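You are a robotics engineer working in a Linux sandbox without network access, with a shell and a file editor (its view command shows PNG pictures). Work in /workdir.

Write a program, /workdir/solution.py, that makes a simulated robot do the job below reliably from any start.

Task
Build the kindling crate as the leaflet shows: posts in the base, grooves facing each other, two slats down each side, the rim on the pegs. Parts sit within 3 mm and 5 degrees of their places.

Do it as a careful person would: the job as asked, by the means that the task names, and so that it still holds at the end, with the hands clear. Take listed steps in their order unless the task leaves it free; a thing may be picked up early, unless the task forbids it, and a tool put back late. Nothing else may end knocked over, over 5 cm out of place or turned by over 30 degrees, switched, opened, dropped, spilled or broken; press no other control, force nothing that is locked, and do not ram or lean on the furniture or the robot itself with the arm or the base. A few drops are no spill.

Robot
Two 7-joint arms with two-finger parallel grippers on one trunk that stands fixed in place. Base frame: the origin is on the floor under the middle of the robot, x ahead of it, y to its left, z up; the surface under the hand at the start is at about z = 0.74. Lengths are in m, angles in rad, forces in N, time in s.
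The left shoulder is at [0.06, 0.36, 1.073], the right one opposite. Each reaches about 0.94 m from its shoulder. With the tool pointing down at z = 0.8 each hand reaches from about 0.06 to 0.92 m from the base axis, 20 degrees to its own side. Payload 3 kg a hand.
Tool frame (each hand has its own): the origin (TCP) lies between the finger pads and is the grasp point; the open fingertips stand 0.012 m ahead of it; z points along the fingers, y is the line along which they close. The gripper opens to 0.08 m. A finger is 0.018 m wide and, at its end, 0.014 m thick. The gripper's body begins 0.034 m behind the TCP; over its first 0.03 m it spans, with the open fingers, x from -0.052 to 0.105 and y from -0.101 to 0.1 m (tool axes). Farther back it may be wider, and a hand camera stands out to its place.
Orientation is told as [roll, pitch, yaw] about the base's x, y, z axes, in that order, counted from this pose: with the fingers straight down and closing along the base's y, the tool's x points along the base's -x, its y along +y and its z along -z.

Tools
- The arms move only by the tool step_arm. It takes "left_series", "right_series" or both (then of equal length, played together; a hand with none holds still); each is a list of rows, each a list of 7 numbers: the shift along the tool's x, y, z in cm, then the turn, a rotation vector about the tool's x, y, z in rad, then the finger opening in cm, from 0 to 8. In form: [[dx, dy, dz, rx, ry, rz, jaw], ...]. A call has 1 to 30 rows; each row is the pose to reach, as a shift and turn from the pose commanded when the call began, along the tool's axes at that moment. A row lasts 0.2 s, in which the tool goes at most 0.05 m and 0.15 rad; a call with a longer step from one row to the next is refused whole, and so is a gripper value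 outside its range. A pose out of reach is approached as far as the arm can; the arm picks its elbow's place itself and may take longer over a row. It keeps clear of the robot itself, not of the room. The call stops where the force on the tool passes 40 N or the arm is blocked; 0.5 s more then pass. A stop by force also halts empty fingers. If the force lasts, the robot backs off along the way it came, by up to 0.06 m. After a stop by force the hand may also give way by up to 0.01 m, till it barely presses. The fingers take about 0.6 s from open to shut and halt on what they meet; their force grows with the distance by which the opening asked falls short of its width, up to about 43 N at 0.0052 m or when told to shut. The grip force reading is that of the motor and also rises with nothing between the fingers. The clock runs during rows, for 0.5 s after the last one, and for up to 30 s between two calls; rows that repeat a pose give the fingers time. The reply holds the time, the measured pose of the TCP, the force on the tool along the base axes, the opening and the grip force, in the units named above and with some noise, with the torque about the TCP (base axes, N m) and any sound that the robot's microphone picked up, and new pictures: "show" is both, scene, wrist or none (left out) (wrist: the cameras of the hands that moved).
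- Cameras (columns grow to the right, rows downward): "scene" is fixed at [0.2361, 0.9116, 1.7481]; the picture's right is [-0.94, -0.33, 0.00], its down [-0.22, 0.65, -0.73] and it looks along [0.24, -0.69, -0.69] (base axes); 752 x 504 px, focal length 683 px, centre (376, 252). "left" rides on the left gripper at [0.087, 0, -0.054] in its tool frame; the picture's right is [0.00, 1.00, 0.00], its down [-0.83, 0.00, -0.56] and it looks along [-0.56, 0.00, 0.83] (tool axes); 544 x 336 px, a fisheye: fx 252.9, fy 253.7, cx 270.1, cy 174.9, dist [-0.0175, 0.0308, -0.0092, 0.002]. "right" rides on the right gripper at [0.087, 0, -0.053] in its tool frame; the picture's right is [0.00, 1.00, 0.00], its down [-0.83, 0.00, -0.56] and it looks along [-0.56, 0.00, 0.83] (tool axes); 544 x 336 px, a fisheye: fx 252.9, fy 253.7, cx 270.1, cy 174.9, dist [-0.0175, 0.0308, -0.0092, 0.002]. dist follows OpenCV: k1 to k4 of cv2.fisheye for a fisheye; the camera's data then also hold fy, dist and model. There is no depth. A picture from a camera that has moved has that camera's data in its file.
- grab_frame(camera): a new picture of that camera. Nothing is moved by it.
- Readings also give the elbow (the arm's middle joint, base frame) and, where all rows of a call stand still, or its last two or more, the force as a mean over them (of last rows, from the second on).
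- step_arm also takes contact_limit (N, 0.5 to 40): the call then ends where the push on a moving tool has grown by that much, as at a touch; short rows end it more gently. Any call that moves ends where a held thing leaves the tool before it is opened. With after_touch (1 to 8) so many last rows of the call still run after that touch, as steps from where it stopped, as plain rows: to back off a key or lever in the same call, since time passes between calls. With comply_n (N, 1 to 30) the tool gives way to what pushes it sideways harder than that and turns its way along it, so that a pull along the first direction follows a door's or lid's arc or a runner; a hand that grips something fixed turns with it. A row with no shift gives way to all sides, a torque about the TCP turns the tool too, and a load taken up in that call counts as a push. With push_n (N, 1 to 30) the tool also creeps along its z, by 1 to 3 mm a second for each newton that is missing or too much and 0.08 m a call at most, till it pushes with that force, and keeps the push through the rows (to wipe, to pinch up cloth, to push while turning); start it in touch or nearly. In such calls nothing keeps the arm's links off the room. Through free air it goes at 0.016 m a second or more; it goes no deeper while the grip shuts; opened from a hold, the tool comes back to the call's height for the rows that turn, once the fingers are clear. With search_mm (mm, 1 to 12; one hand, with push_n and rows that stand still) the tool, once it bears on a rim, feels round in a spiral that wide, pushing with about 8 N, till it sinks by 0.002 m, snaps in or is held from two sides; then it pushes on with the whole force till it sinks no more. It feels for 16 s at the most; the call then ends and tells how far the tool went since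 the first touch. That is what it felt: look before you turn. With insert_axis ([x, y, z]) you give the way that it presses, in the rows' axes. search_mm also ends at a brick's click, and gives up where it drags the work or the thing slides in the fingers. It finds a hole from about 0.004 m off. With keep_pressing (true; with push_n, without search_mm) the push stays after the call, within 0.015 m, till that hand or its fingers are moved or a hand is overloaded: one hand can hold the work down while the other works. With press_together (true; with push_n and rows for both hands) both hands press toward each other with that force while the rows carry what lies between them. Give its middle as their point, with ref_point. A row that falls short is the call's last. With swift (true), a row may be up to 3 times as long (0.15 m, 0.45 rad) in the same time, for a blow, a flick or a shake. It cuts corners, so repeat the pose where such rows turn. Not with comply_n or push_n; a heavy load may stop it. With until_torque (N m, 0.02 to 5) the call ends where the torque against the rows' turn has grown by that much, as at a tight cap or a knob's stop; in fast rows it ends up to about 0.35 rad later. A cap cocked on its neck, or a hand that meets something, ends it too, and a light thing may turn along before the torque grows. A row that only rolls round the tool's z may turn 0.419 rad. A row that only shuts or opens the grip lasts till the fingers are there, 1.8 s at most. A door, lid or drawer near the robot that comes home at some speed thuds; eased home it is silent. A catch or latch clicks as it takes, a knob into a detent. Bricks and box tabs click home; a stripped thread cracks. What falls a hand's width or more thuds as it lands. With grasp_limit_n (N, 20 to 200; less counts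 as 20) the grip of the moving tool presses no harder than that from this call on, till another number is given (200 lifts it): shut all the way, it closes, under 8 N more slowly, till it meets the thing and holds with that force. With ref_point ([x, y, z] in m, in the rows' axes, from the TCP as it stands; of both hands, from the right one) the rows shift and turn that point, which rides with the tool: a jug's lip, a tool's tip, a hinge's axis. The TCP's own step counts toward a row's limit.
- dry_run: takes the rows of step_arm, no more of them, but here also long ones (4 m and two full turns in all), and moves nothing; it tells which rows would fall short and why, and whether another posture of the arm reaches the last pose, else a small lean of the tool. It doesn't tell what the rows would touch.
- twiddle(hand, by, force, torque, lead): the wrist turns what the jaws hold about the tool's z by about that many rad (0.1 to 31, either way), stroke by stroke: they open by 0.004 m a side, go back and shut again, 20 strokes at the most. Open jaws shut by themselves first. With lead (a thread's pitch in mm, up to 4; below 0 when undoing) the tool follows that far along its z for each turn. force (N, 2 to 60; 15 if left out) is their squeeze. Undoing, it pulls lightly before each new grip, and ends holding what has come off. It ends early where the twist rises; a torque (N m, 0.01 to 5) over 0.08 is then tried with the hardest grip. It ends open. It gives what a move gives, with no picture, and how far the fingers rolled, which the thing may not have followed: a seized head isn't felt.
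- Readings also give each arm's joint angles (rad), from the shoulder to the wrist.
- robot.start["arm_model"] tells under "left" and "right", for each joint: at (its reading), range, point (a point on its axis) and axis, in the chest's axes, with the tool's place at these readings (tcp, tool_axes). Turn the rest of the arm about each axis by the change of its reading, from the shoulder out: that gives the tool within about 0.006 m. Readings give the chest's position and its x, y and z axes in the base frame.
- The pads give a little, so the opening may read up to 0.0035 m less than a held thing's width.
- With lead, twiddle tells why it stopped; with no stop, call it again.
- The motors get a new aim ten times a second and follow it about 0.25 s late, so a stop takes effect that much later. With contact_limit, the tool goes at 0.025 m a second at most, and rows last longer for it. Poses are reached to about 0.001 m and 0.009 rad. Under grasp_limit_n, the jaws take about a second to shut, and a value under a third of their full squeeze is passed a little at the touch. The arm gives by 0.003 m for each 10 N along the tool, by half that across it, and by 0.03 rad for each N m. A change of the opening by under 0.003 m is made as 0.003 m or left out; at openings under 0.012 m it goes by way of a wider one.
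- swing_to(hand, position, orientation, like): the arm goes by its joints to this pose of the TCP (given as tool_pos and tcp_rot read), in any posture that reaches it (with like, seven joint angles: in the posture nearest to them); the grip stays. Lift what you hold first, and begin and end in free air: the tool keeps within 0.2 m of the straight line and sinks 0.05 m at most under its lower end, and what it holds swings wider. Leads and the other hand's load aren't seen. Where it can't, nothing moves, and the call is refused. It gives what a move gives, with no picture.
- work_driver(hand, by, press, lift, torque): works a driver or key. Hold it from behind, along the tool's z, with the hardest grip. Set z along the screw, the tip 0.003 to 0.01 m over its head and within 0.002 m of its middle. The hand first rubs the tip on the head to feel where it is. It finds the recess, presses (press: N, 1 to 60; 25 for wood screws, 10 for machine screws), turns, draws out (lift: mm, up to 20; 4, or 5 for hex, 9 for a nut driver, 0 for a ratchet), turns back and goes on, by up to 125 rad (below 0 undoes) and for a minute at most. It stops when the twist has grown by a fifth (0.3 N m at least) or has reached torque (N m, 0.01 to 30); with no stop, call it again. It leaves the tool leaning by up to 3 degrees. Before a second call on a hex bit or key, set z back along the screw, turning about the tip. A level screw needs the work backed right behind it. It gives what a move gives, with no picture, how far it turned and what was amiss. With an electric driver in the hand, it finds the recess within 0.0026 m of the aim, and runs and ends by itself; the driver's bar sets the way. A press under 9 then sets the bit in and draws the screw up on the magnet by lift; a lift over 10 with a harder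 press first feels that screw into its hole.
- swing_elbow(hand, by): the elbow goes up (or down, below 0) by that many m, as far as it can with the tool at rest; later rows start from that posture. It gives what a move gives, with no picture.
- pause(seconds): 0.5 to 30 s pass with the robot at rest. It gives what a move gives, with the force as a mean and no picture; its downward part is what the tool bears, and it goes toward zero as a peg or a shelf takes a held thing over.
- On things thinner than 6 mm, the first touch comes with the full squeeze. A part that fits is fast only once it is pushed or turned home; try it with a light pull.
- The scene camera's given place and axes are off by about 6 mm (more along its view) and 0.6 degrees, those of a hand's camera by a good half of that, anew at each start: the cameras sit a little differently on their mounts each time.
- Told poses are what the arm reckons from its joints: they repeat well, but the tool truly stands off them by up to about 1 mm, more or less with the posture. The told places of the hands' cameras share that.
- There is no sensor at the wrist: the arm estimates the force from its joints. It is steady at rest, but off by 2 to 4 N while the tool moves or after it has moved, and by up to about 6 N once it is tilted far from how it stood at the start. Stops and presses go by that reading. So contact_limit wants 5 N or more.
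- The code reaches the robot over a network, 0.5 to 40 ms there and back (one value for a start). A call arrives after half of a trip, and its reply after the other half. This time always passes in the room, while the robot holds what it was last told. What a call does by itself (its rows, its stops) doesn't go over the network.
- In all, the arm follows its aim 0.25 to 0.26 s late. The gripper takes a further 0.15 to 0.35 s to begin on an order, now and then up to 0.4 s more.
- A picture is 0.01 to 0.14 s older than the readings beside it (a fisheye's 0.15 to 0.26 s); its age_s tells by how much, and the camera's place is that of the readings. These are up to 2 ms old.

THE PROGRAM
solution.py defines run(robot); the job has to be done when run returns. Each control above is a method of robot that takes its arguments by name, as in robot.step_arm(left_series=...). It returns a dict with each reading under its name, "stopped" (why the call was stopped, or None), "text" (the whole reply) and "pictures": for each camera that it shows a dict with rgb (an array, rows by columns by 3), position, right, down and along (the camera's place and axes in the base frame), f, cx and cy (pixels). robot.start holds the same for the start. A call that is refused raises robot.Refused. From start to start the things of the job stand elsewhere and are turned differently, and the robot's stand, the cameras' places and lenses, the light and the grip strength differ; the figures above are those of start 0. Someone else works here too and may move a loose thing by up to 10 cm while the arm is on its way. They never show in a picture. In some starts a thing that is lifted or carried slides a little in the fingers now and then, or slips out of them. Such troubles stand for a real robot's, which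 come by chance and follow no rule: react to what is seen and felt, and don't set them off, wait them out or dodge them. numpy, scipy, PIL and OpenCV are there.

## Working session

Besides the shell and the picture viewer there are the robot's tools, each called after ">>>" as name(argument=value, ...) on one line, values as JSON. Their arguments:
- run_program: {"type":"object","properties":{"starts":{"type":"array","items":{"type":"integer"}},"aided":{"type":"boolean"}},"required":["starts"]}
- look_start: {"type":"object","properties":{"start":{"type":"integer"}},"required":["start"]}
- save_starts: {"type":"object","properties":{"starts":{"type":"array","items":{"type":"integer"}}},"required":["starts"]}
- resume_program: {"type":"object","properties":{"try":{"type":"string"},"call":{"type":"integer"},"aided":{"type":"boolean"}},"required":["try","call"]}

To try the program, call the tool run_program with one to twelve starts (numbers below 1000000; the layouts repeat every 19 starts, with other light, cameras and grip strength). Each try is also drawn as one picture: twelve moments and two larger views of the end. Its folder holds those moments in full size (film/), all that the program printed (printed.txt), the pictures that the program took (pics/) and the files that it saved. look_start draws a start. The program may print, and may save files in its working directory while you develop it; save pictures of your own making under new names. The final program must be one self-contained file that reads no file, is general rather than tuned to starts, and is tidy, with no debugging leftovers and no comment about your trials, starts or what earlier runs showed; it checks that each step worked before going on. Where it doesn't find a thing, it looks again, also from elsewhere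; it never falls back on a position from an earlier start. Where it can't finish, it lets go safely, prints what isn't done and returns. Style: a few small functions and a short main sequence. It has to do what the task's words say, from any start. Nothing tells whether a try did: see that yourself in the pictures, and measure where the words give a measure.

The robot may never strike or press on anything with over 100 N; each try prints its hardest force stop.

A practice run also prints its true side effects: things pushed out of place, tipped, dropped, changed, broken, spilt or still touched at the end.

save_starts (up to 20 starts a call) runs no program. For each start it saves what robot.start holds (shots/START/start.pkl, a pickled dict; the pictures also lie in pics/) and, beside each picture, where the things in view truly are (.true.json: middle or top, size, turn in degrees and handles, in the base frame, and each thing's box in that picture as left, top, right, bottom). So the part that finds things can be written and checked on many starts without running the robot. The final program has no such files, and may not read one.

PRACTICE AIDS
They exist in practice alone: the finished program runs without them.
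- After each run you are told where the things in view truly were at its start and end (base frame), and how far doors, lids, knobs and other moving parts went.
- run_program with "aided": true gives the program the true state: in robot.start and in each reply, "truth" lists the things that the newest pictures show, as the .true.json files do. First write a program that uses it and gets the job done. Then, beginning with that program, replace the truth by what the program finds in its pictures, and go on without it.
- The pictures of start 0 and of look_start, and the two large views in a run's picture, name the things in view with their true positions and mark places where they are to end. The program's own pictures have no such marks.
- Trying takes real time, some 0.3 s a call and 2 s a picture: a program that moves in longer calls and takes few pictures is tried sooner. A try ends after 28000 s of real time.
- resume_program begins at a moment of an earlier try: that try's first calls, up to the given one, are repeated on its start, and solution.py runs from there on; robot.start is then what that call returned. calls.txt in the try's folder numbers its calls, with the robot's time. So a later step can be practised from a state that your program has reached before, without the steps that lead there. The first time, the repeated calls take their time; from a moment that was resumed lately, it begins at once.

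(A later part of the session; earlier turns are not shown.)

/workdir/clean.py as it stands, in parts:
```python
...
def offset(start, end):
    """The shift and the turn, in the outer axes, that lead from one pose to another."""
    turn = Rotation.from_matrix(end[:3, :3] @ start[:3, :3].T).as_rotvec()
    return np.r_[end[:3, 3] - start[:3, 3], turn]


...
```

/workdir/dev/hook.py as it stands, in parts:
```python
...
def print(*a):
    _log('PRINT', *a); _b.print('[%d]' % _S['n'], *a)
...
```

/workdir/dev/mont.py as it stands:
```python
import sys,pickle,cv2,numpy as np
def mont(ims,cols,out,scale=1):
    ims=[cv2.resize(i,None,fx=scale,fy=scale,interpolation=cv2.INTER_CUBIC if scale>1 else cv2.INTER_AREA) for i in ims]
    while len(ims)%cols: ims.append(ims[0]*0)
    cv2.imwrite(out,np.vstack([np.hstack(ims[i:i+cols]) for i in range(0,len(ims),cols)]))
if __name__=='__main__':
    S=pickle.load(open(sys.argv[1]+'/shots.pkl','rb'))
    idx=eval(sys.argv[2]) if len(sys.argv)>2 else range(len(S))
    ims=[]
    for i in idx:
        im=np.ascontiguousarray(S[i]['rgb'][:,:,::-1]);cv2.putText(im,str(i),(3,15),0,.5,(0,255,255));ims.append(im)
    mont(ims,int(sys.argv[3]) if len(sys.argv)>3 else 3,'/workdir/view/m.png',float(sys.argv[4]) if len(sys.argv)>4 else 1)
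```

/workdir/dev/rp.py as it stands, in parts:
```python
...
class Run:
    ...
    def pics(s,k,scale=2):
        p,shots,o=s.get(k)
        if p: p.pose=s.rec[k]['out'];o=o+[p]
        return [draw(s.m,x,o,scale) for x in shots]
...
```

View /workdir/runs/013_start0/film.png

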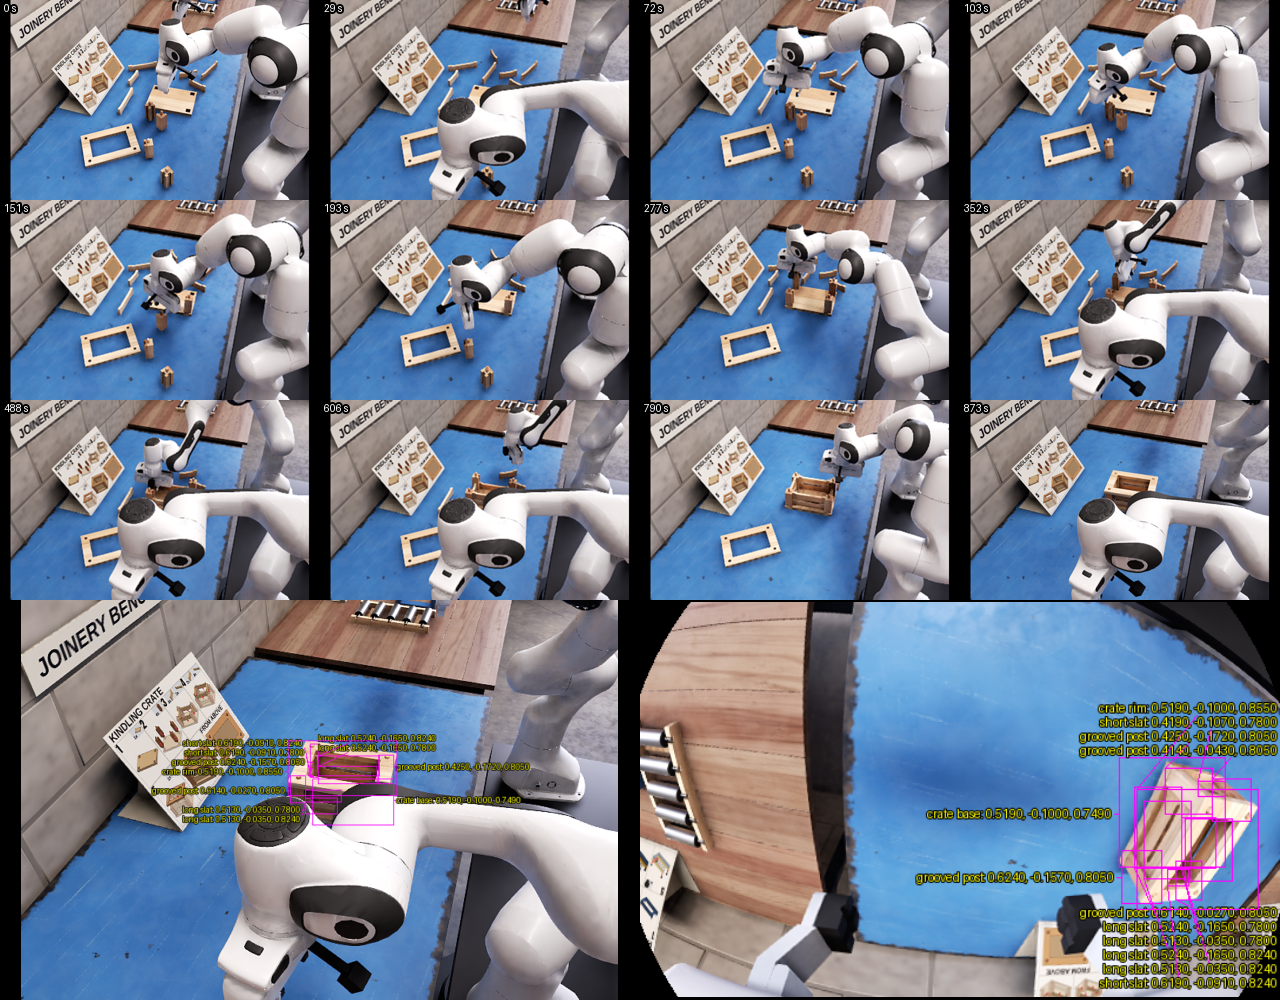

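```bash
cd /workdir; grep -h -B2 "not where it was" runs/013_start{3,1,12,15}/log.txt | grep -v "gripped\|^--\|PRINT" | cut -c1-170; echo; grep -h -B3 "fell short" runs/013_start15/log.txt | cut -c1-170
```

```text
[312 620s]   refit#95 long slat  [85] sup 0.33 [ 0.8 -0.2 -0.2  0.3  0.6 -0.5]
[276 537s]   refit#83 long slat  [77] sup 0.36 [-0.3  0.7  0.2  0.2  0.  -1.5]
[296 580s]   refit#91 long slat  [86] sup 0.34 [ 0.5  0.5 -0.  -0.5  0.1 -0.6]
[321 638s]   refit#99 long slat  [95] sup 0.33 [ 0.1  0.6  0.2  0.3 -0.  -2.1]
[376 750s]   refit#117 long slat  [112] sup 0.34 [ 0.4 -0.   0.2 -0.3  0.1 -0. ]
[396 792s]   refit#125 long slat  [121] sup 0.34 [ 0.5  0.3 -0.1 -0.2  0.1 -0.8]
[421 850s]   refit#132 long slat  [130] sup 0.33 [ 0.2  1.2  0.2  0.2  0.1 -1.1]
[443 898s]   refit#140 long slat  [139] sup 0.32 [ 0.2 -0.   0.2  0.   0.1 -0.9]
[382 766s]   refit#110 long slat  [104] sup 0.39 [-0.6 -0.4  0.   0.1  1.1 -2.8]
[502 981s]      load true-est [ 0.4 -0.1 -0.5] tilt 0/0.6
[502 981s]   crate#147 [140] hits 0.43/159 [-0.1  0.4  0.3  0.   0.3  7.2] [ 0.1  0.1 12. ] [-0. -0.  0.] [-0.1 -0.1 25.6] [ 0. -0.  0.]
[417 846s]   refit#141 long slat  [125] sup 0.00 [0. 0. 0. 0. 0. 0.]
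[442 907s]   refit#149 long slat  [134] sup 0.00 [0. 0. 0. 0. 0. 0.]
[466 960s]   refit#156 long slat  [143] sup 0.00 [0. 0. 0. 0. 0. 0.]

[187 372s]   adopt#61 True 0.78 [ 0.4  0.4  0.5 -5.3  0.7  3.1]
[187 372s] PICK long slat (0.5112 -0.1795 0.7621 | -0.0 0.1 102.5) left cost 4.9 grasp (0.0090 -0.0000 0.0120 | 0.0 20.0 180.0)
[188 377s]   gripped w 0.0254 F 0.0
[188 377s] PRINT Trying again: the left hand fell short.
--
[206 411s] PICK long slat (0.5113 -0.1801 0.7622 | -0.0 -0.0 102.5) left cost 4.9 grasp (0.0090 0.0000 0.0120 | 0.0 20.0 180.0)
[210 426s]   refit#72 long slat  [61] sup 0.89 [-0.9  0.2 -0.2 -0.2  0.  -2.8]
[211 427s]   gripped w 0.0254 F 0.0
[211 427s] PRINT Trying again: the left hand fell short.
--
[271 555s] PICK short slat (0.7565 0.0194 0.7621 | -0.0 -0.0 142.9) left cost 5.3 grasp (0.0160 -0.0000 0.0180 | 0.0 -0.0 180.0)
[276 572s]   refit#96 short slat  [81] sup 0.69 [ 0.  -0.9 -0.1 -0.   0.  -6.7]
[277 573s]   gripped w 0.0256 F 0.1
[277 573s] PRINT Trying again: the left hand fell short.
--
[391 785s]   adopt#134 True 0.82 [ 0.4 -0.5  0.6 -4.7  3.5 -5.7]
[391 785s] PICK long slat (0.5806 -0.1457 0.7622 | -0.0 0.0 86.2) left cost 4.3 grasp (0.0160 -0.0000 0.0070 | 0.0 20.0 180.0)
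[395 800s]   gripped w 0.0265 F 0.2
[395 800s] PRINT Trying again: the left hand fell short.
```

```bash
cd /workdir/dev && export OMP_NUM_THREADS=1 && python - <<'E'
from rp import *
ims=[]
for n,k in(('013_start1',83),('013_start3',95),('013_start12',147),('013_start15',141)):
    ims+=Run(n).pics(k)
mont(ims,2,'../view/a.png',.8)
r=Run('013_start15')
for i in (51,52,61,81,115,116):
    d=r.meta[i];print(i,d['hand'],d['call'],d['aim'][:3,3],r.m.offset(d['aim'],d['read'])*1000)
E
sed -n '186,189p;209,212p' ../runs/013_start15/calls.txt
```

```text
51 left 185 [0.6  0.08 0.9 ] [-0.2   1.23 -0.6   2.86 -2.64 -0.55]
52 left 187 [0.44 0.09 0.9 ] [ 0.55  1.82 -0.5   2.86 -2.64 -0.55]
61 left 210 [0.63 0.05 0.9 ] [ 0.47  3.41 -0.06  0.79 -1.6   3.22]
81 left 276 [0.77 0.09 0.9 ] [-0.52  0.2  -0.61  3.21 -3.57  2.87]
115 right 389 [0.44 0.09 0.92] [ 0.18 -0.03  0.26  0.54 -2.15 -5.96]
116 right 391 [0.6  0.07 0.92] [ 0.05 -0.14  0.16  0.54 -2.15 -5.96]
186 371.7 s step_arm
187 371.7 s grab_frame
188 376.9 s step_arm
189 381.4 s step_arm
209 425.7 s step_arm
210 425.7 s grab_frame
211 426.6 s step_arm
212 431.2 s step_arm
```

View /workdir/view/a.png

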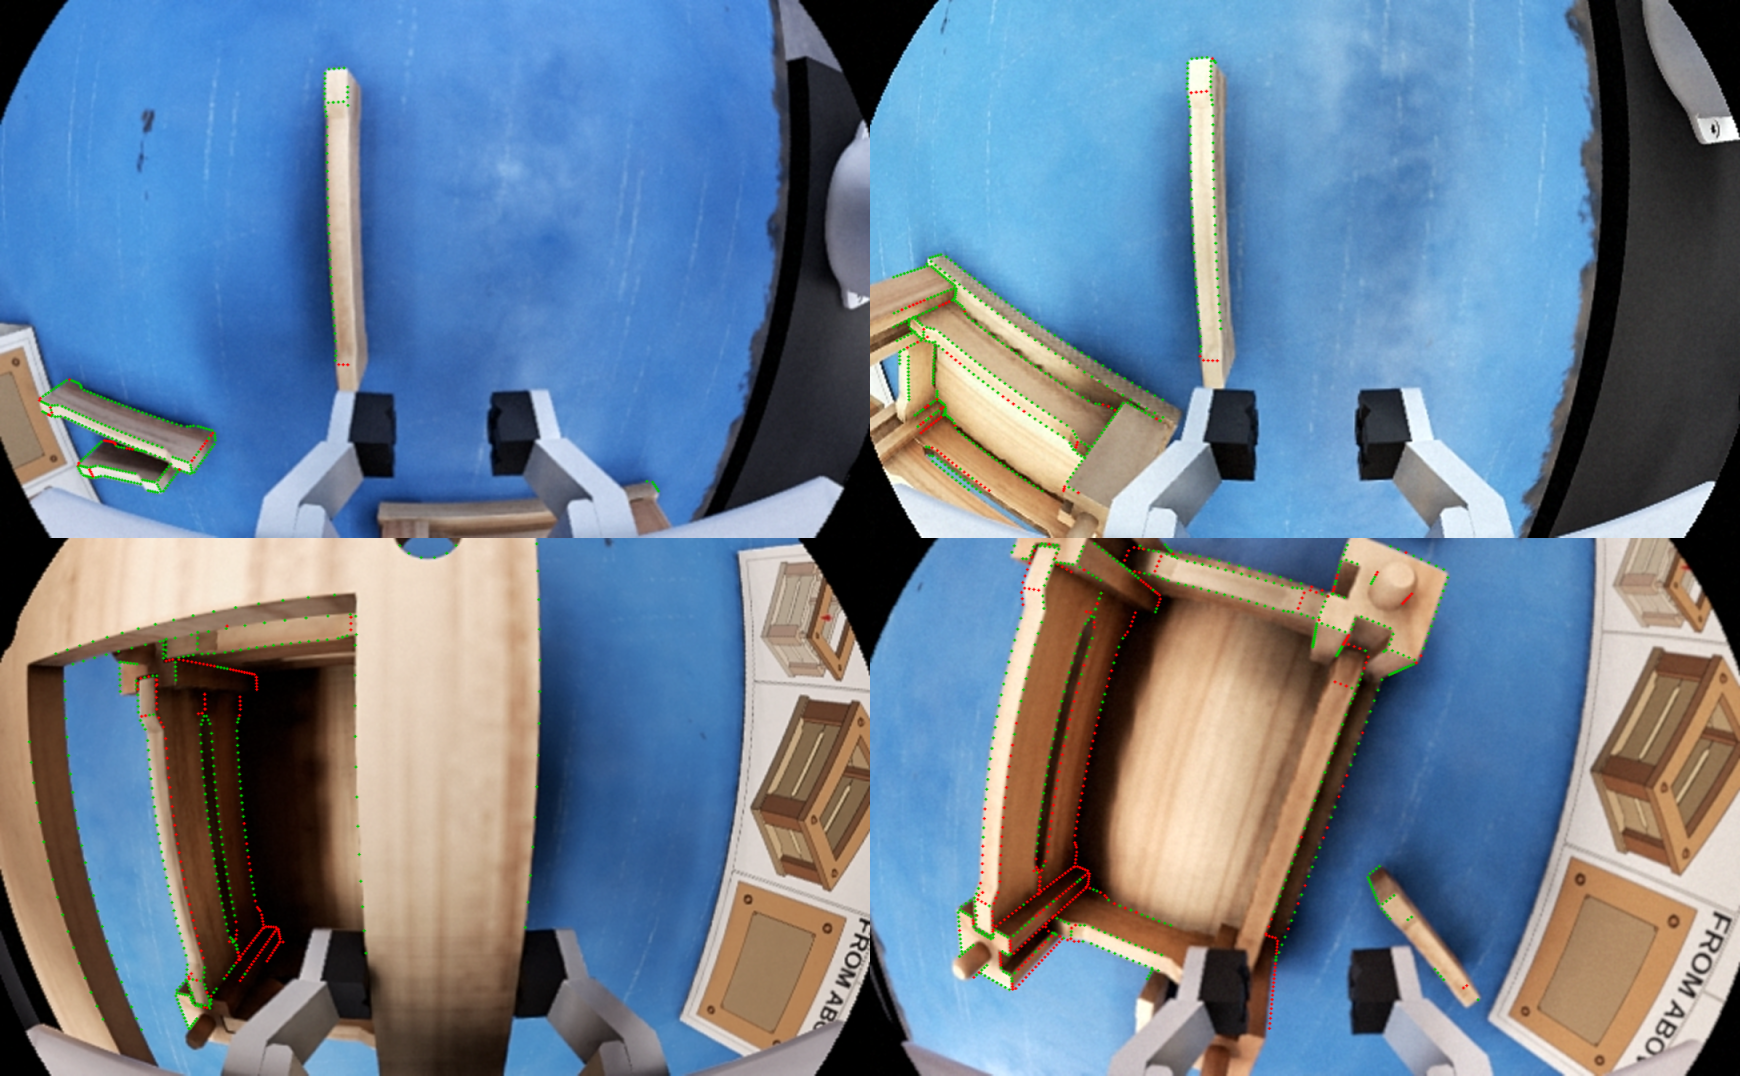

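```bash
cd /workdir && f(){ awk -v a=$2 -v b=$3 '{n=substr($1,2)+0} n>=a&&n<=b' runs/$1/log.txt | grep -v "^\[[0-9]* [0-9]*s\]     [a-z]" | sed 's/: the force on the tool changed.*//' | cut -c1-150; echo; }; f 013_start0 219 242; f 013_start6 368 390; f 013_start12 244 276; f 013_start12 338 358 | grep -v refit; grep -h "INSPECT" runs/013*/log.txt
```

```text
[220 421s]    guarded 7 pos [0.7741, -0.2093, 0.7742] F [-2.0, 0.0, 1.8] w 0.0254
[221 423s]   gripped w 0.0113 F 42.8
[223 424s] INSERT short slat [100.   0.  31.] right polar [0.42 0.61 0.8  0.   0.   0.44]
[225 428s]   slid#68 False [63, 64] 12 [0.05 0.45 2.19]
[225 428s]      load true-est [ 0.2 -0.8 -0.1] tilt 0/0.2
[225 428s]   crate#69 [64] hits 0.90/480 [-0.2  0.1  0.1  0.3  0.3  0.8] [-0.1 -0.1 -0.4] [ 0.1 -0.1 12.9] [-0.3 -0.  11.4] [  0.2  -0.1 -11.5]
[228 432s]   slid#70 False [63, 65] 12 [0.03 0.21 0.52]
[228 432s]      load true-est [ 0.9  0.2 -0.2] tilt 27/27.2
[228 432s]   crate#71 [64, 65] hits 0.89/732 [-0.3  0.1 -0.1 -0.1  0.1  1. ] [-0.  0. -1.] [ 0.3 -0.2 23.4] [-0.3 -0.  11.2] [  0.1  -0.2 -11. ]
[229 436s]    guarded 20 pos [0.6057, -0.1073, 0.8778] F [-1.2, 0.1, 0.5] w 0.0113
[230 441s]    guarded 20 pos [0.619, -0.1085, 0.8782] F [-1.3, 0.0, 0.7] w 0.0113
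[231 444s]    guarded 12 pos [0.6193, -0.1092, 0.8709] F [-0.8, -0.2, 0.0] w 0.0113
[232 444s]   slid#72 True [63, 66] 12 [0.14 2.24 2.48]
[233 446s] PRINT Looking again: a short slat caught on its way in.
[239 458s]   refit#73 short slat held [68] sup 0.80 [ 1.9 -0.  -0.5  0.   2.2 -0.2]
[239 458s]   INSPECT [ 1.1 -0.  -0.5  0.1  5.2  0. ] true-est [-0.3 -0.4  0.2] tilt 10/10.2
[239 458s] INSERT short slat [100.   0.  31.] right polar [ 0.42  0.61  0.79  0.01 -0.    0.44]

[368 682s]    guarded 8 pos [0.7196, -0.0311, 0.7694] F [1.4, 1.0, 2.0] w 0.0253
[369 684s]   gripped w 0.0115 F 45.0
[371 685s] INSERT short slat [-100.    0.   75.] right polar [ 0.4   0.54  0.83 -0.    0.    1.97]
[373 689s]   slid#112 False [103, 104] 6 [0.44 1.33 3.89]
[373 689s]      load true-est [-0.2 -0.7  0.4] tilt 0/0.4
[373 689s]   crate#113 [104] hits 0.65/405 [ 0.7 -1.  -0.4  3.1 -0.1 -2.6] [  0.1   0.3 -12.7] [-0.4  0.2 13.8] [ 0.2 -0.3 -1.1] [0.1 0.3 8.8]
[376 693s]   slid#114 False [103, 105] 6 [0.39 0.52 1.81]
[376 693s]      load true-est [ 0.3 -0.4  0.6] tilt 27/27.2
[376 693s]   crate#115 [104, 105] hits 0.66/858 [-0.1 -0.1 -0.2 -0.4 -1.1  1. ] [0.2 0.6 4.1] [-0.2  0.5 14.8] [ 0.3 -0.6  0.3] [-0.3  0.6  2.1]
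[377 698s]    guarded 20 pos [0.5547, -0.1644, 0.8736] F [1.1, -0.8, -1.0] w 0.0115
[378 702s]    guarded 20 pos [0.5575, -0.1535, 0.8732] F [1.0, 0.0, 0.6] w 0.0115
[379 705s]    guarded 12 pos [0.5579, -0.1524, 0.8662] F [-0.4, 1.6, 2.0] w 0.0115
[380 705s]   slid#116 True [103, 106] 6 [0.96 2.75 3.06]
[381 707s] PRINT Looking again: a short slat caught on its way in.
[388 723s]   refit#117 short slat held [108] sup 0.80 [ 0.9  0.   0.3 -0.   5.1 -0.5]
[388 723s]   INSPECT [ 0.1  0.  -0.5  0.2 12.3  0.5] true-est [0.8 0.7 0.5] tilt 10/10.9
[388 723s] INSERT short slat [-100.    0.   75.] right polar [0.39 0.54 0.83 0.01 0.01 1.96]

[244 469s]   gripped w 0.011 F 29.1
[246 471s] INSERT short slat [-100.    0.   31.] right polar [0.52 0.73 0.8  0.   0.   1.85]
[249 476s]   slid#71 False [69, 70] 12 [0.46 2.21 2.73]
[249 476s]      load true-est [-0.1 -1.2  0.1] tilt 1/0.4
[249 476s]   crate#72 [70] hits 0.90/481 [ 0.6 -0.2 -0.2  0.7 -1.2 -3.9] [ 0.   0.1 -4.8] [ -0.    0.2 -15.1] [ 0.1 -0.1 -4.4] [ 0.  -0.4 -2.7]
[252 480s]   slid#73 False [69, 71] 12 [1.14 3.26 5.93]
[252 480s]      load true-est [ 1.3 -1.   2.6] tilt 28/27.3
[252 480s]   crate#74 [70, 71] hits 0.89/986 [-0.3  0.  -0.1  0.4  0.2 -0.4] [-0.1  0.1 -3.5] [  0.    0.  -13.1] [ 0.2 -0.  -3.2] [-0.1 -0.4  1.1]
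[253 485s]    guarded 20 pos [0.6888, -0.0157, 0.8828] F [2.1, -1.1, 1.3] w 0.011
[254 489s]    guarded 20 pos [0.6912, 0.0007, 0.8829] F [0.4, -0.2, -0.1] w 0.011
[255 492s]    guarded 12 pos [0.691, 0.0013, 0.8761] F [0.5, 0.4, 0.2] w 0.011
[256 492s]   slid#75 True [69, 72] 12 [0.98 1.85 4.95]
[257 494s] PRINT Looking again: a short slat caught on its way in.
[264 510s]   refit#76 short slat held [74] sup 0.76 [ 2.4  0.   2.3  0.1 39.8 -0.3]
[264 510s]   INSPECT [ 1.1 -0.1  1.3  1.  45.5 -1.5] true-est [1.1 0.2 0.7] tilt 12/12.6
[264 510s] INSERT short slat [-100.    0.   31.] right polar [0.52 0.73 0.8  0.02 0.04 1.84]
[269 524s]   slid#77 True [73, 75] 12 [0.26 1.46 2.49]
[269 524s]      load true-est [-0.1 -1.2  0.7] tilt 1/0.2
[269 524s] PRINT Looking again: a short slat slid in the fingers.
[276 540s]   refit#78 short slat held [77] sup 0.75 [ 1.6  0.   1.1  0.2 -2.7 -0.2]
[276 540s]   INSPECT [-0.1 -0.   0.2  0.8  2.2 -0.3] true-est [1.4 0.2 0.8] tilt 12/12.8
[276 540s] INSERT short slat [-100.    0.   31.] right polar [0.52 0.73 0.8  0.02 0.04 1.84]

[339 666s] INSERT short slat [100.   0.  75.] left polar [-0.26  0.63  0.83  0.    0.   -2.09]
[342 673s]   slid#97 False [93, 94] 10 [0.31 0.7  6.45]
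[342 673s]      load true-est [ 1.3 -0.4  0.2] tilt 0/0.2
[342 673s]   crate#98 [94] hits 0.87/467 [-0.2 -0.3  0.  -1.6  1.2  3.2] [ 0.1 -0.1 -2.2] [-0.1 -0.5 -0.1] [ 0.  -0.2 -0.3] [0.  0.3 4. ]
[345 677s]   slid#99 False [93, 95] 8 [0.37 0.78 3.31]
[345 677s]      load true-est [ 0.6 -0.5 -0.7] tilt 27/27.4
[345 677s]   crate#100 [94, 95] hits 0.86/646 [ 0.   0.2  0.1  0.4 -0.  -1.1] [ 0.  -0.1 -2.2] [ 0.  -0.3 -0.2] [ 0.2 -0.1  0.9] [0.  0.4 3.8]
[346 682s]    guarded 20 pos [0.665, 0.1901, 0.8719] F [1.0, 0.2, 0.0] w 0.0118
[347 686s]    guarded 20 pos [0.6676, 0.2004, 0.8721] F [1.4, 0.0, -2.0] w 0.0118
[348 689s]    guarded 12 pos [0.6681, 0.2006, 0.8651] F [2.0, 1.0, -0.4] w 0.0118
[349 689s]   slid#101 True [93, 96] 11 [1.16 3.25 6.03]
[350 691s] PRINT Looking again: a short slat caught on its way in.
[357 708s]   INSPECT [-0.2  0.   0.3  1.1  1.6 -1. ] true-est [ 0.6 -0.6 -0.7] tilt 10/10.2
[357 708s] INSERT short slat [100.   0.  75.] left polar [-0.26  0.63  0.83 -0.    0.   -2.08]

[239 458s]   INSPECT [ 1.1 -0.  -0.5  0.1  5.2  0. ] true-est [-0.3 -0.4  0.2] tilt 10/10.2
[416 781s]   INSPECT [-0.1 -0.1  0.4  0.9 -9.8 -0.9] true-est [ 0.6 -0.1 -1. ] tilt 10/9.4
[264 510s]   INSPECT [ 1.1 -0.1  1.3  1.  45.5 -1.5] true-est [1.1 0.2 0.7] tilt 12/12.6
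[276 540s]   INSPECT [-0.1 -0.   0.2  0.8  2.2 -0.3] true-est [1.4 0.2 0.8] tilt 12/12.8
[357 708s]   INSPECT [-0.2  0.   0.3  1.1  1.6 -1. ] true-est [ 0.6 -0.6 -0.7] tilt 10/10.2
[509 996s]   INSPECT [-0.1 -0.   0.2 -1.1  1.1  0.7] true-est [-0.1 -0.7 -0.3] tilt 10/10.0
[252 513s]   INSPECT [ -1.1  -0.    0.3   2.  -11.9  -0.2] true-est [ 0.7 -1.   0.3] tilt 10/9.2
[344 699s]   INSPECT [ 0.3 -0.1  2.8 -0.7 75.5  0.3] true-est [ 0.3 -0.3  0.1] tilt 14/14.0
[408 797s]   INSPECT [-0.7  0.3  0.4  0.6  2.   3.3] true-est [ 0.9 -0.3 -0.4] tilt 24/24.6
[445 871s]   INSPECT [ -0.5   0.   -0.2   0.2 -12.7   1.2] true-est [-0.2  0.6 -0.1] tilt 10/9.2
[388 723s]   INSPECT [ 0.1  0.  -0.5  0.2 12.3  0.5] true-est [0.8 0.7 0.5] tilt 10/10.9
```

```bash
cd /workdir && ls && wc -l src/*.py && cat build.sh && cat src/10_geometry.py
```

```text
build.sh
clean.py
dev
pics
runs
shots
solution.py
src
start0
view
  280 src/10_geometry.py
  220 src/20_vision.py
  124 src/30_find.py
  110 src/40_hand.py
  167 src/50_plan.py
  136 src/60_job.py
  185 src/70_work.py
  131 src/80_main.py
 1353 total
#!/bin/bash
cd /workdir; cat src/*.py > clean.py
if [ "$1" = final ]; then cp clean.py solution.py; else cat clean.py dev/hook.py $1 > solution.py; fi
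python -c "import ast;ast.parse(open('/workdir/solution.py').read())" && wc -l clean.py
"""Builds the kindling crate: four posts, two courses of slats, then the rim.

The hand cameras find the wooden parts on the blue bench and measure them by fitting edge models.
Each part is measured before it is gripped, in the fingers, and again once it is in its place.
Poses are 4x4 matrices in metres; the drawings of the parts and of the hand are in millimetres.
"""
from copy import copy
from dataclasses import dataclass
from functools import cache
from itertools import cycle, pairwise, product

import cv2
import numpy as np
from numpy.linalg import inv, norm
from scipy.linalg import block_diag, eigh
from scipy.ndimage import gaussian_filter1d
from scipy.spatial.transform import Rotation

MM = 0.001
BENCH_Z = 0.74


class Setback(Exception):
    """A step did not work; look over the bench again and try once more."""


class Snag(Setback):
    """The held part may have moved in the fingers; measure it and try once more."""


# ---------------------------------------------------------------- poses

def pose(shift=(0, 0, 0), turn=(0, 0, 0)):
    matrix = np.eye(4)
    matrix[:3, :3] = Rotation.from_rotvec(turn).as_matrix()
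    matrix[:3, 3] = shift
    return matrix


def spin(angle):
    return pose(turn=(0, 0, angle))


def pitch(degrees):
    return pose(turn=(0, np.radians(degrees), 0))


def roll(degrees):
    return pose(turn=(np.radians(degrees), 0, 0))


def raised(start, height):
    return pose((0, 0, height)) @ start


def at_height(start, z):
    return raised(start, z - start[2, 3])


def carry(by, points):
    return points @ by[:3, :3].T + by[:3, 3]


def carry_each(poses, points):
    return points @ poses[:, :3, :3].transpose(0, 2, 1) + poses[:, None, :3, 3]


def offset(start, end):
    """The shift and the turn, in the outer axes, that lead from one pose to another."""
    turn = Rotation.from_matrix(end[:3, :3] @ start[:3, :3].T).as_rotvec()
    return np.r_[end[:3, 3] - start[:3, 3], turn]


def nudged(start, step):
    """The pose that lies an offset away from start."""
    end = pose(turn=step[3:]) @ start
    end[:3, 3] = start[:3, 3] + step[:3]
    return end


def near(first, second, distance, angle):
    step = offset(first, second)
    return norm(step[:3]) < distance and norm(step[3:]) < angle


def unit(vectors):
    return vectors / (norm(vectors, axis=-1, keepdims=True) + 1e-12)


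def dots(first, second):
    return (first * second).sum(-1)


QUARTERS = [spin(k * np.pi / 2) for k in range(4)]


# ---------------------------------------------------------------- the parts

def rectangle(half_x, half_y):
    return np.array([[half_x, -half_y], [half_x, half_y], [-half_x, half_y], [-half_x, -half_y]], float)


def circle(radius):
    angles = np.arange(16) * np.pi / 8
    return 1.02 * radius * np.c_[np.cos(angles), np.sin(angles)]


def prism(outline, low, high, caps=(-1, 1)):
    """Convex edges (end, end, normal, normal) of an outline: anticlockwise a solid, else a hole."""
    ahead = np.roll(outline, -1, 0)
    sides = unit(np.c_[(ahead - outline)[:, ::-1] * (1, -1), np.zeros(len(outline))])
    edges = []
    for a, b, side, next_side in zip(outline, ahead, sides, np.roll(sides, -1, 0)):
        for cap in caps:
            z = high if cap > 0 else low
            edges.append([(*a, z), (*b, z), (0, 0, cap), side])
        if np.cross(side, next_side)[2] > 0:
            edges.append([(*b, low), (*b, high), side, next_side])
    return edges


def corners(box):
    return np.array(list(product(*zip(box[:3], box[3:]))))


class Shape:
    """A kind of part: points along its edges, and boxes that fill it, about its middle."""

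    def __init__(self, name, edges, boxes, spacing):
        edges = np.array(edges, float)
        runs = edges[:, 1] - edges[:, 0]
        lengths = norm(runs, axis=1)
        counts = np.clip((lengths / spacing).astype(int), 1, 4 + lengths // (2 * spacing)).astype(int)
        which = np.repeat(np.arange(len(edges)), counts)
        shares = np.concatenate([(np.arange(count) + 0.8) / (count + 0.6) for count in counts])
        self.name = name
        self.points = (edges[which, 0] + shares[:, None] * runs[which]) * MM
        self.tangents = unit(runs[which])
        self.normals = edges[which, 2:]
        self.boxes = np.array(boxes) * MM
        self.corners = np.concatenate([corners(box) for box in self.boxes])
        self.half = self.corners.max(0)


def make_post():
    section = np.array([[-18, -18], [18, -18], [18, -6.7], [11, -6.7], [11, 6.7], [18, 6.7],
                        [18, 18], [6.7, 18], [6.7, 11], [-6.7, 11], [-6.7, 18], [-18, 18]])
    edges = prism(section, -47, 41.8) + prism(rectangle(10.5, 10.5), -63, -47, (-1,)) + prism(circle(6), 44, 59, ())
    boxes = [[-18, -18, -47, 18, -6.7, 41.8], [-18, -18, -47, -6.7, 18, 41.8], [-11, -11, -47, 11, 11, 41.8],
             [6.7, 6.7, -47, 18, 18, 41.8], [-10.5, -10.5, -63, 10.5, 10.5, -45], [-4.6, -4.6, 40, 4.6, 4.6, 63]]
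    return Shape("post", edges, boxes, 2.2)


def make_slat(name, half):
    foot, waist = half - 18, half - 26
    lower = np.array([[-half, -22], [-foot, -22], [-waist, -16], [waist, -16], [foot, -22], [half, -22]], float)
    edges = np.array(prism(np.r_[lower, -lower], -6, 6))[:, :, [0, 2, 1]]
    boxes = [[-half, -6, -16, half, 6, 16], [-half, -6, -22, -foot, 6, 22], [foot, -6, -22, half, 6, 22]]
    return Shape(name, edges, boxes, 2.8)


def make_board(name, half, hole, window, boxes):
    edges = prism(rectangle(122, 87), -half, half) + window
    for middle in rectangle(100, 65):
        edges += prism(hole[::-1] + middle, -half, half, (1,))
    return Shape(name, edges, boxes, 3.5)


POST = make_post()
LONG = make_slat("long slat", 88)
SHORT = make_slat("short slat", 53)
BASE = make_board("base", 9, rectangle(11.5, 11.5), [],
                  [[-122, -53.5, -9, 122, 53.5, 9], [-88.5, -87, -9, 88.5, 87, 9],
                   [-122, -87, -9, -111.5, 87, 9], [111.5, -87, -9, 122, 87, 9],
                   [-122, -87, -9, 122, -76.5, 9], [-122, 76.5, -9, 122, 87, 9]])
RIM = make_board("rim", 8, circle(6.7), prism(rectangle(86, 51)[::-1], -8, 8),
                 [[-122, -87, -8, -86, 87, 8], [86, -87, -8, 122, 87, 8],
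                  [-122, -87, -8, 122, -51, 8], [-122, 51, -8, 122, 87, 8]])
KIT = {BASE: 1, RIM: 1, POST: 4, LONG: 4, SHORT: 4}

# How far a part may be from where it is expected: shifts, then turns.
ON_BENCH = np.array([30, 30, 0.3, 1.5, 1.5, 500]) * MM
IN_CRATE = np.array([0.5, 0.5, 0.1, 2, 2, 20]) * MM
LET_GO = np.array([1, 1, 0.5, 5, 5, 15]) * MM
EDGE_ON = np.array([1.5, 0.7, 0.05, 0.5, 0.5, 8]) * MM
IN_FINGERS = {POST: np.array([1.5, 0.7, 3, 3, 15, 5]) * MM, RIM: np.array([1.5, 1, 3, 15, 15, 8]) * MM,
              LONG: EDGE_ON, SHORT: EDGE_ON}
SLID = np.array([15, 0.2, 15, 2, 300, 3]) * MM
ANYHOW = np.array([20, 20, 20, 400, 400, 400]) * MM


class Part:
    """One piece of the kit. In a hand, its pose is in that tool's frame; in the crate, it follows the base."""

    def __init__(self, shape, where, play=ON_BENCH, base=None, slot=None):
        self.shape, self.play, self.base, self.slot, self.held = shape, play, base, slot, False
        self.pose = where

    @property
    def pose(self):
        return self.base.pose @ self.local if self.base else self.local

    @pose.setter
    def pose(self, where):
        self.local = inv(self.base.pose) @ where if self.base else where


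@dataclass(eq=False)
class Slot:
    """A part's place in the base's frame, and how far it slides down from first entering."""
    shape: Shape
    place: np.ndarray
    depth: float


def slat_course(z):
    depth = 0.1198 - z
    return [slot for side in (1, -1) for slot in (Slot(LONG, pose((0, 0.065 * side, z)), depth),
                                                  Slot(SHORT, pose((0.1 * side, 0, z)) @ QUARTERS[1], depth))]


SOCKETS = [Slot(POST, pose((-x, -y, 0.056)) @ QUARTERS[k - 1], 0.016) for k, (x, y) in enumerate(rectangle(0.1, 0.065))]
COURSES = [SOCKETS, slat_course(0.031), slat_course(0.075), [Slot(RIM, pose((0, 0, 0.1058)), 0.0212)]]


def hang(slot):
    """How far over its seat a part is let go: between two posts the hand just fails to reach the base."""
    return 3 * MM if slot.shape is SHORT and slot in COURSES[1] else 0


def resting(shape, turned):
    """The same place and turn, with the part's lowest corner on the bench."""
    return raised(turned, BENCH_Z - carry(turned, shape.corners)[:, 2].min())


def settled(shape, where):
    """The nearest pose at which the part lies flat on the bench."""
    up = where[:3, abs(where[2, :3]).argmax()]
    return resting(shape, nudged(where, np.r_[0, 0, 0, np.cross(up * np.sign(up[2]), (0, 0, 1))]))


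# ---------------------------------------------------------------- the hand's drawing

DOWN = pitch(180)
MOUNT = pose((0.0866, 0, -0.0533), (-0.4673, -0.4673, 1.5206))


def finger_boxes(opening):
    inner = opening / MM / 2
    finger = np.array([[-9, inner, -7, 9, inner + 14, 12], [-10, inner + 6, -14, 10, inner + 19, -7],
                       [-11, inner + 9, -34, 11, inner + 26, -14]])
    return np.r_[finger, finger[:, [0, 4, 2, 3, 1, 5]] * (1, -1, 1, 1, -1, 1)] * MM


def gripper(opening):
    """The gripper as a thing that hides its load from the other hand."""
    boxes = [*finger_boxes(opening) / MM, [-23, -104, -115, 23, 104, -31]]
    part = Part(Shape("gripper", prism(rectangle(23, 104), -115, -31), boxes, 50), pose())
    part.held = True
    return part


def box_skin(box, spacing):
    """Points all over the faces of a box."""
    axes = [np.linspace(low, high, int(np.ceil((high - low) / spacing)) + 1) for low, high in zip(box[:3], box[3:])]
    points = np.array(list(product(*axes)))
    return points[((points == box[:3]) | (points == box[3:])).any(1)]


@cache
def hand_skin(opening):
    """Points all over the fingers, the gripper's body, the wrist and the camera on its stalk."""
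    body = np.array([[-20, -101, -58, 20, 101, -34], [-52, -16, -82, -28, 16, -46]]) * MM
    wrist = np.array([[-26, -101, -112, 26, 101, -82], [-80, -80, -160, 80, 80, -120]]) * MM
    camera = carry(pose((0.094, 0, -0.067)) @ pitch(45), box_skin(np.array([-12, -13, -12, 12, 13, 12]) * MM, 0.01))
    stalk = carry(pose((0.054, 0, -0.084)) @ pitch(-21), box_skin(np.array([-28, -9, -5, 28, 9, 5]) * MM, 0.01))
    return np.concatenate([camera, stalk] + [box_skin(box, 0.0135) for box in (*finger_boxes(opening), *body)]
                          + [box_skin(box, 0.041) for box in wrist])
```

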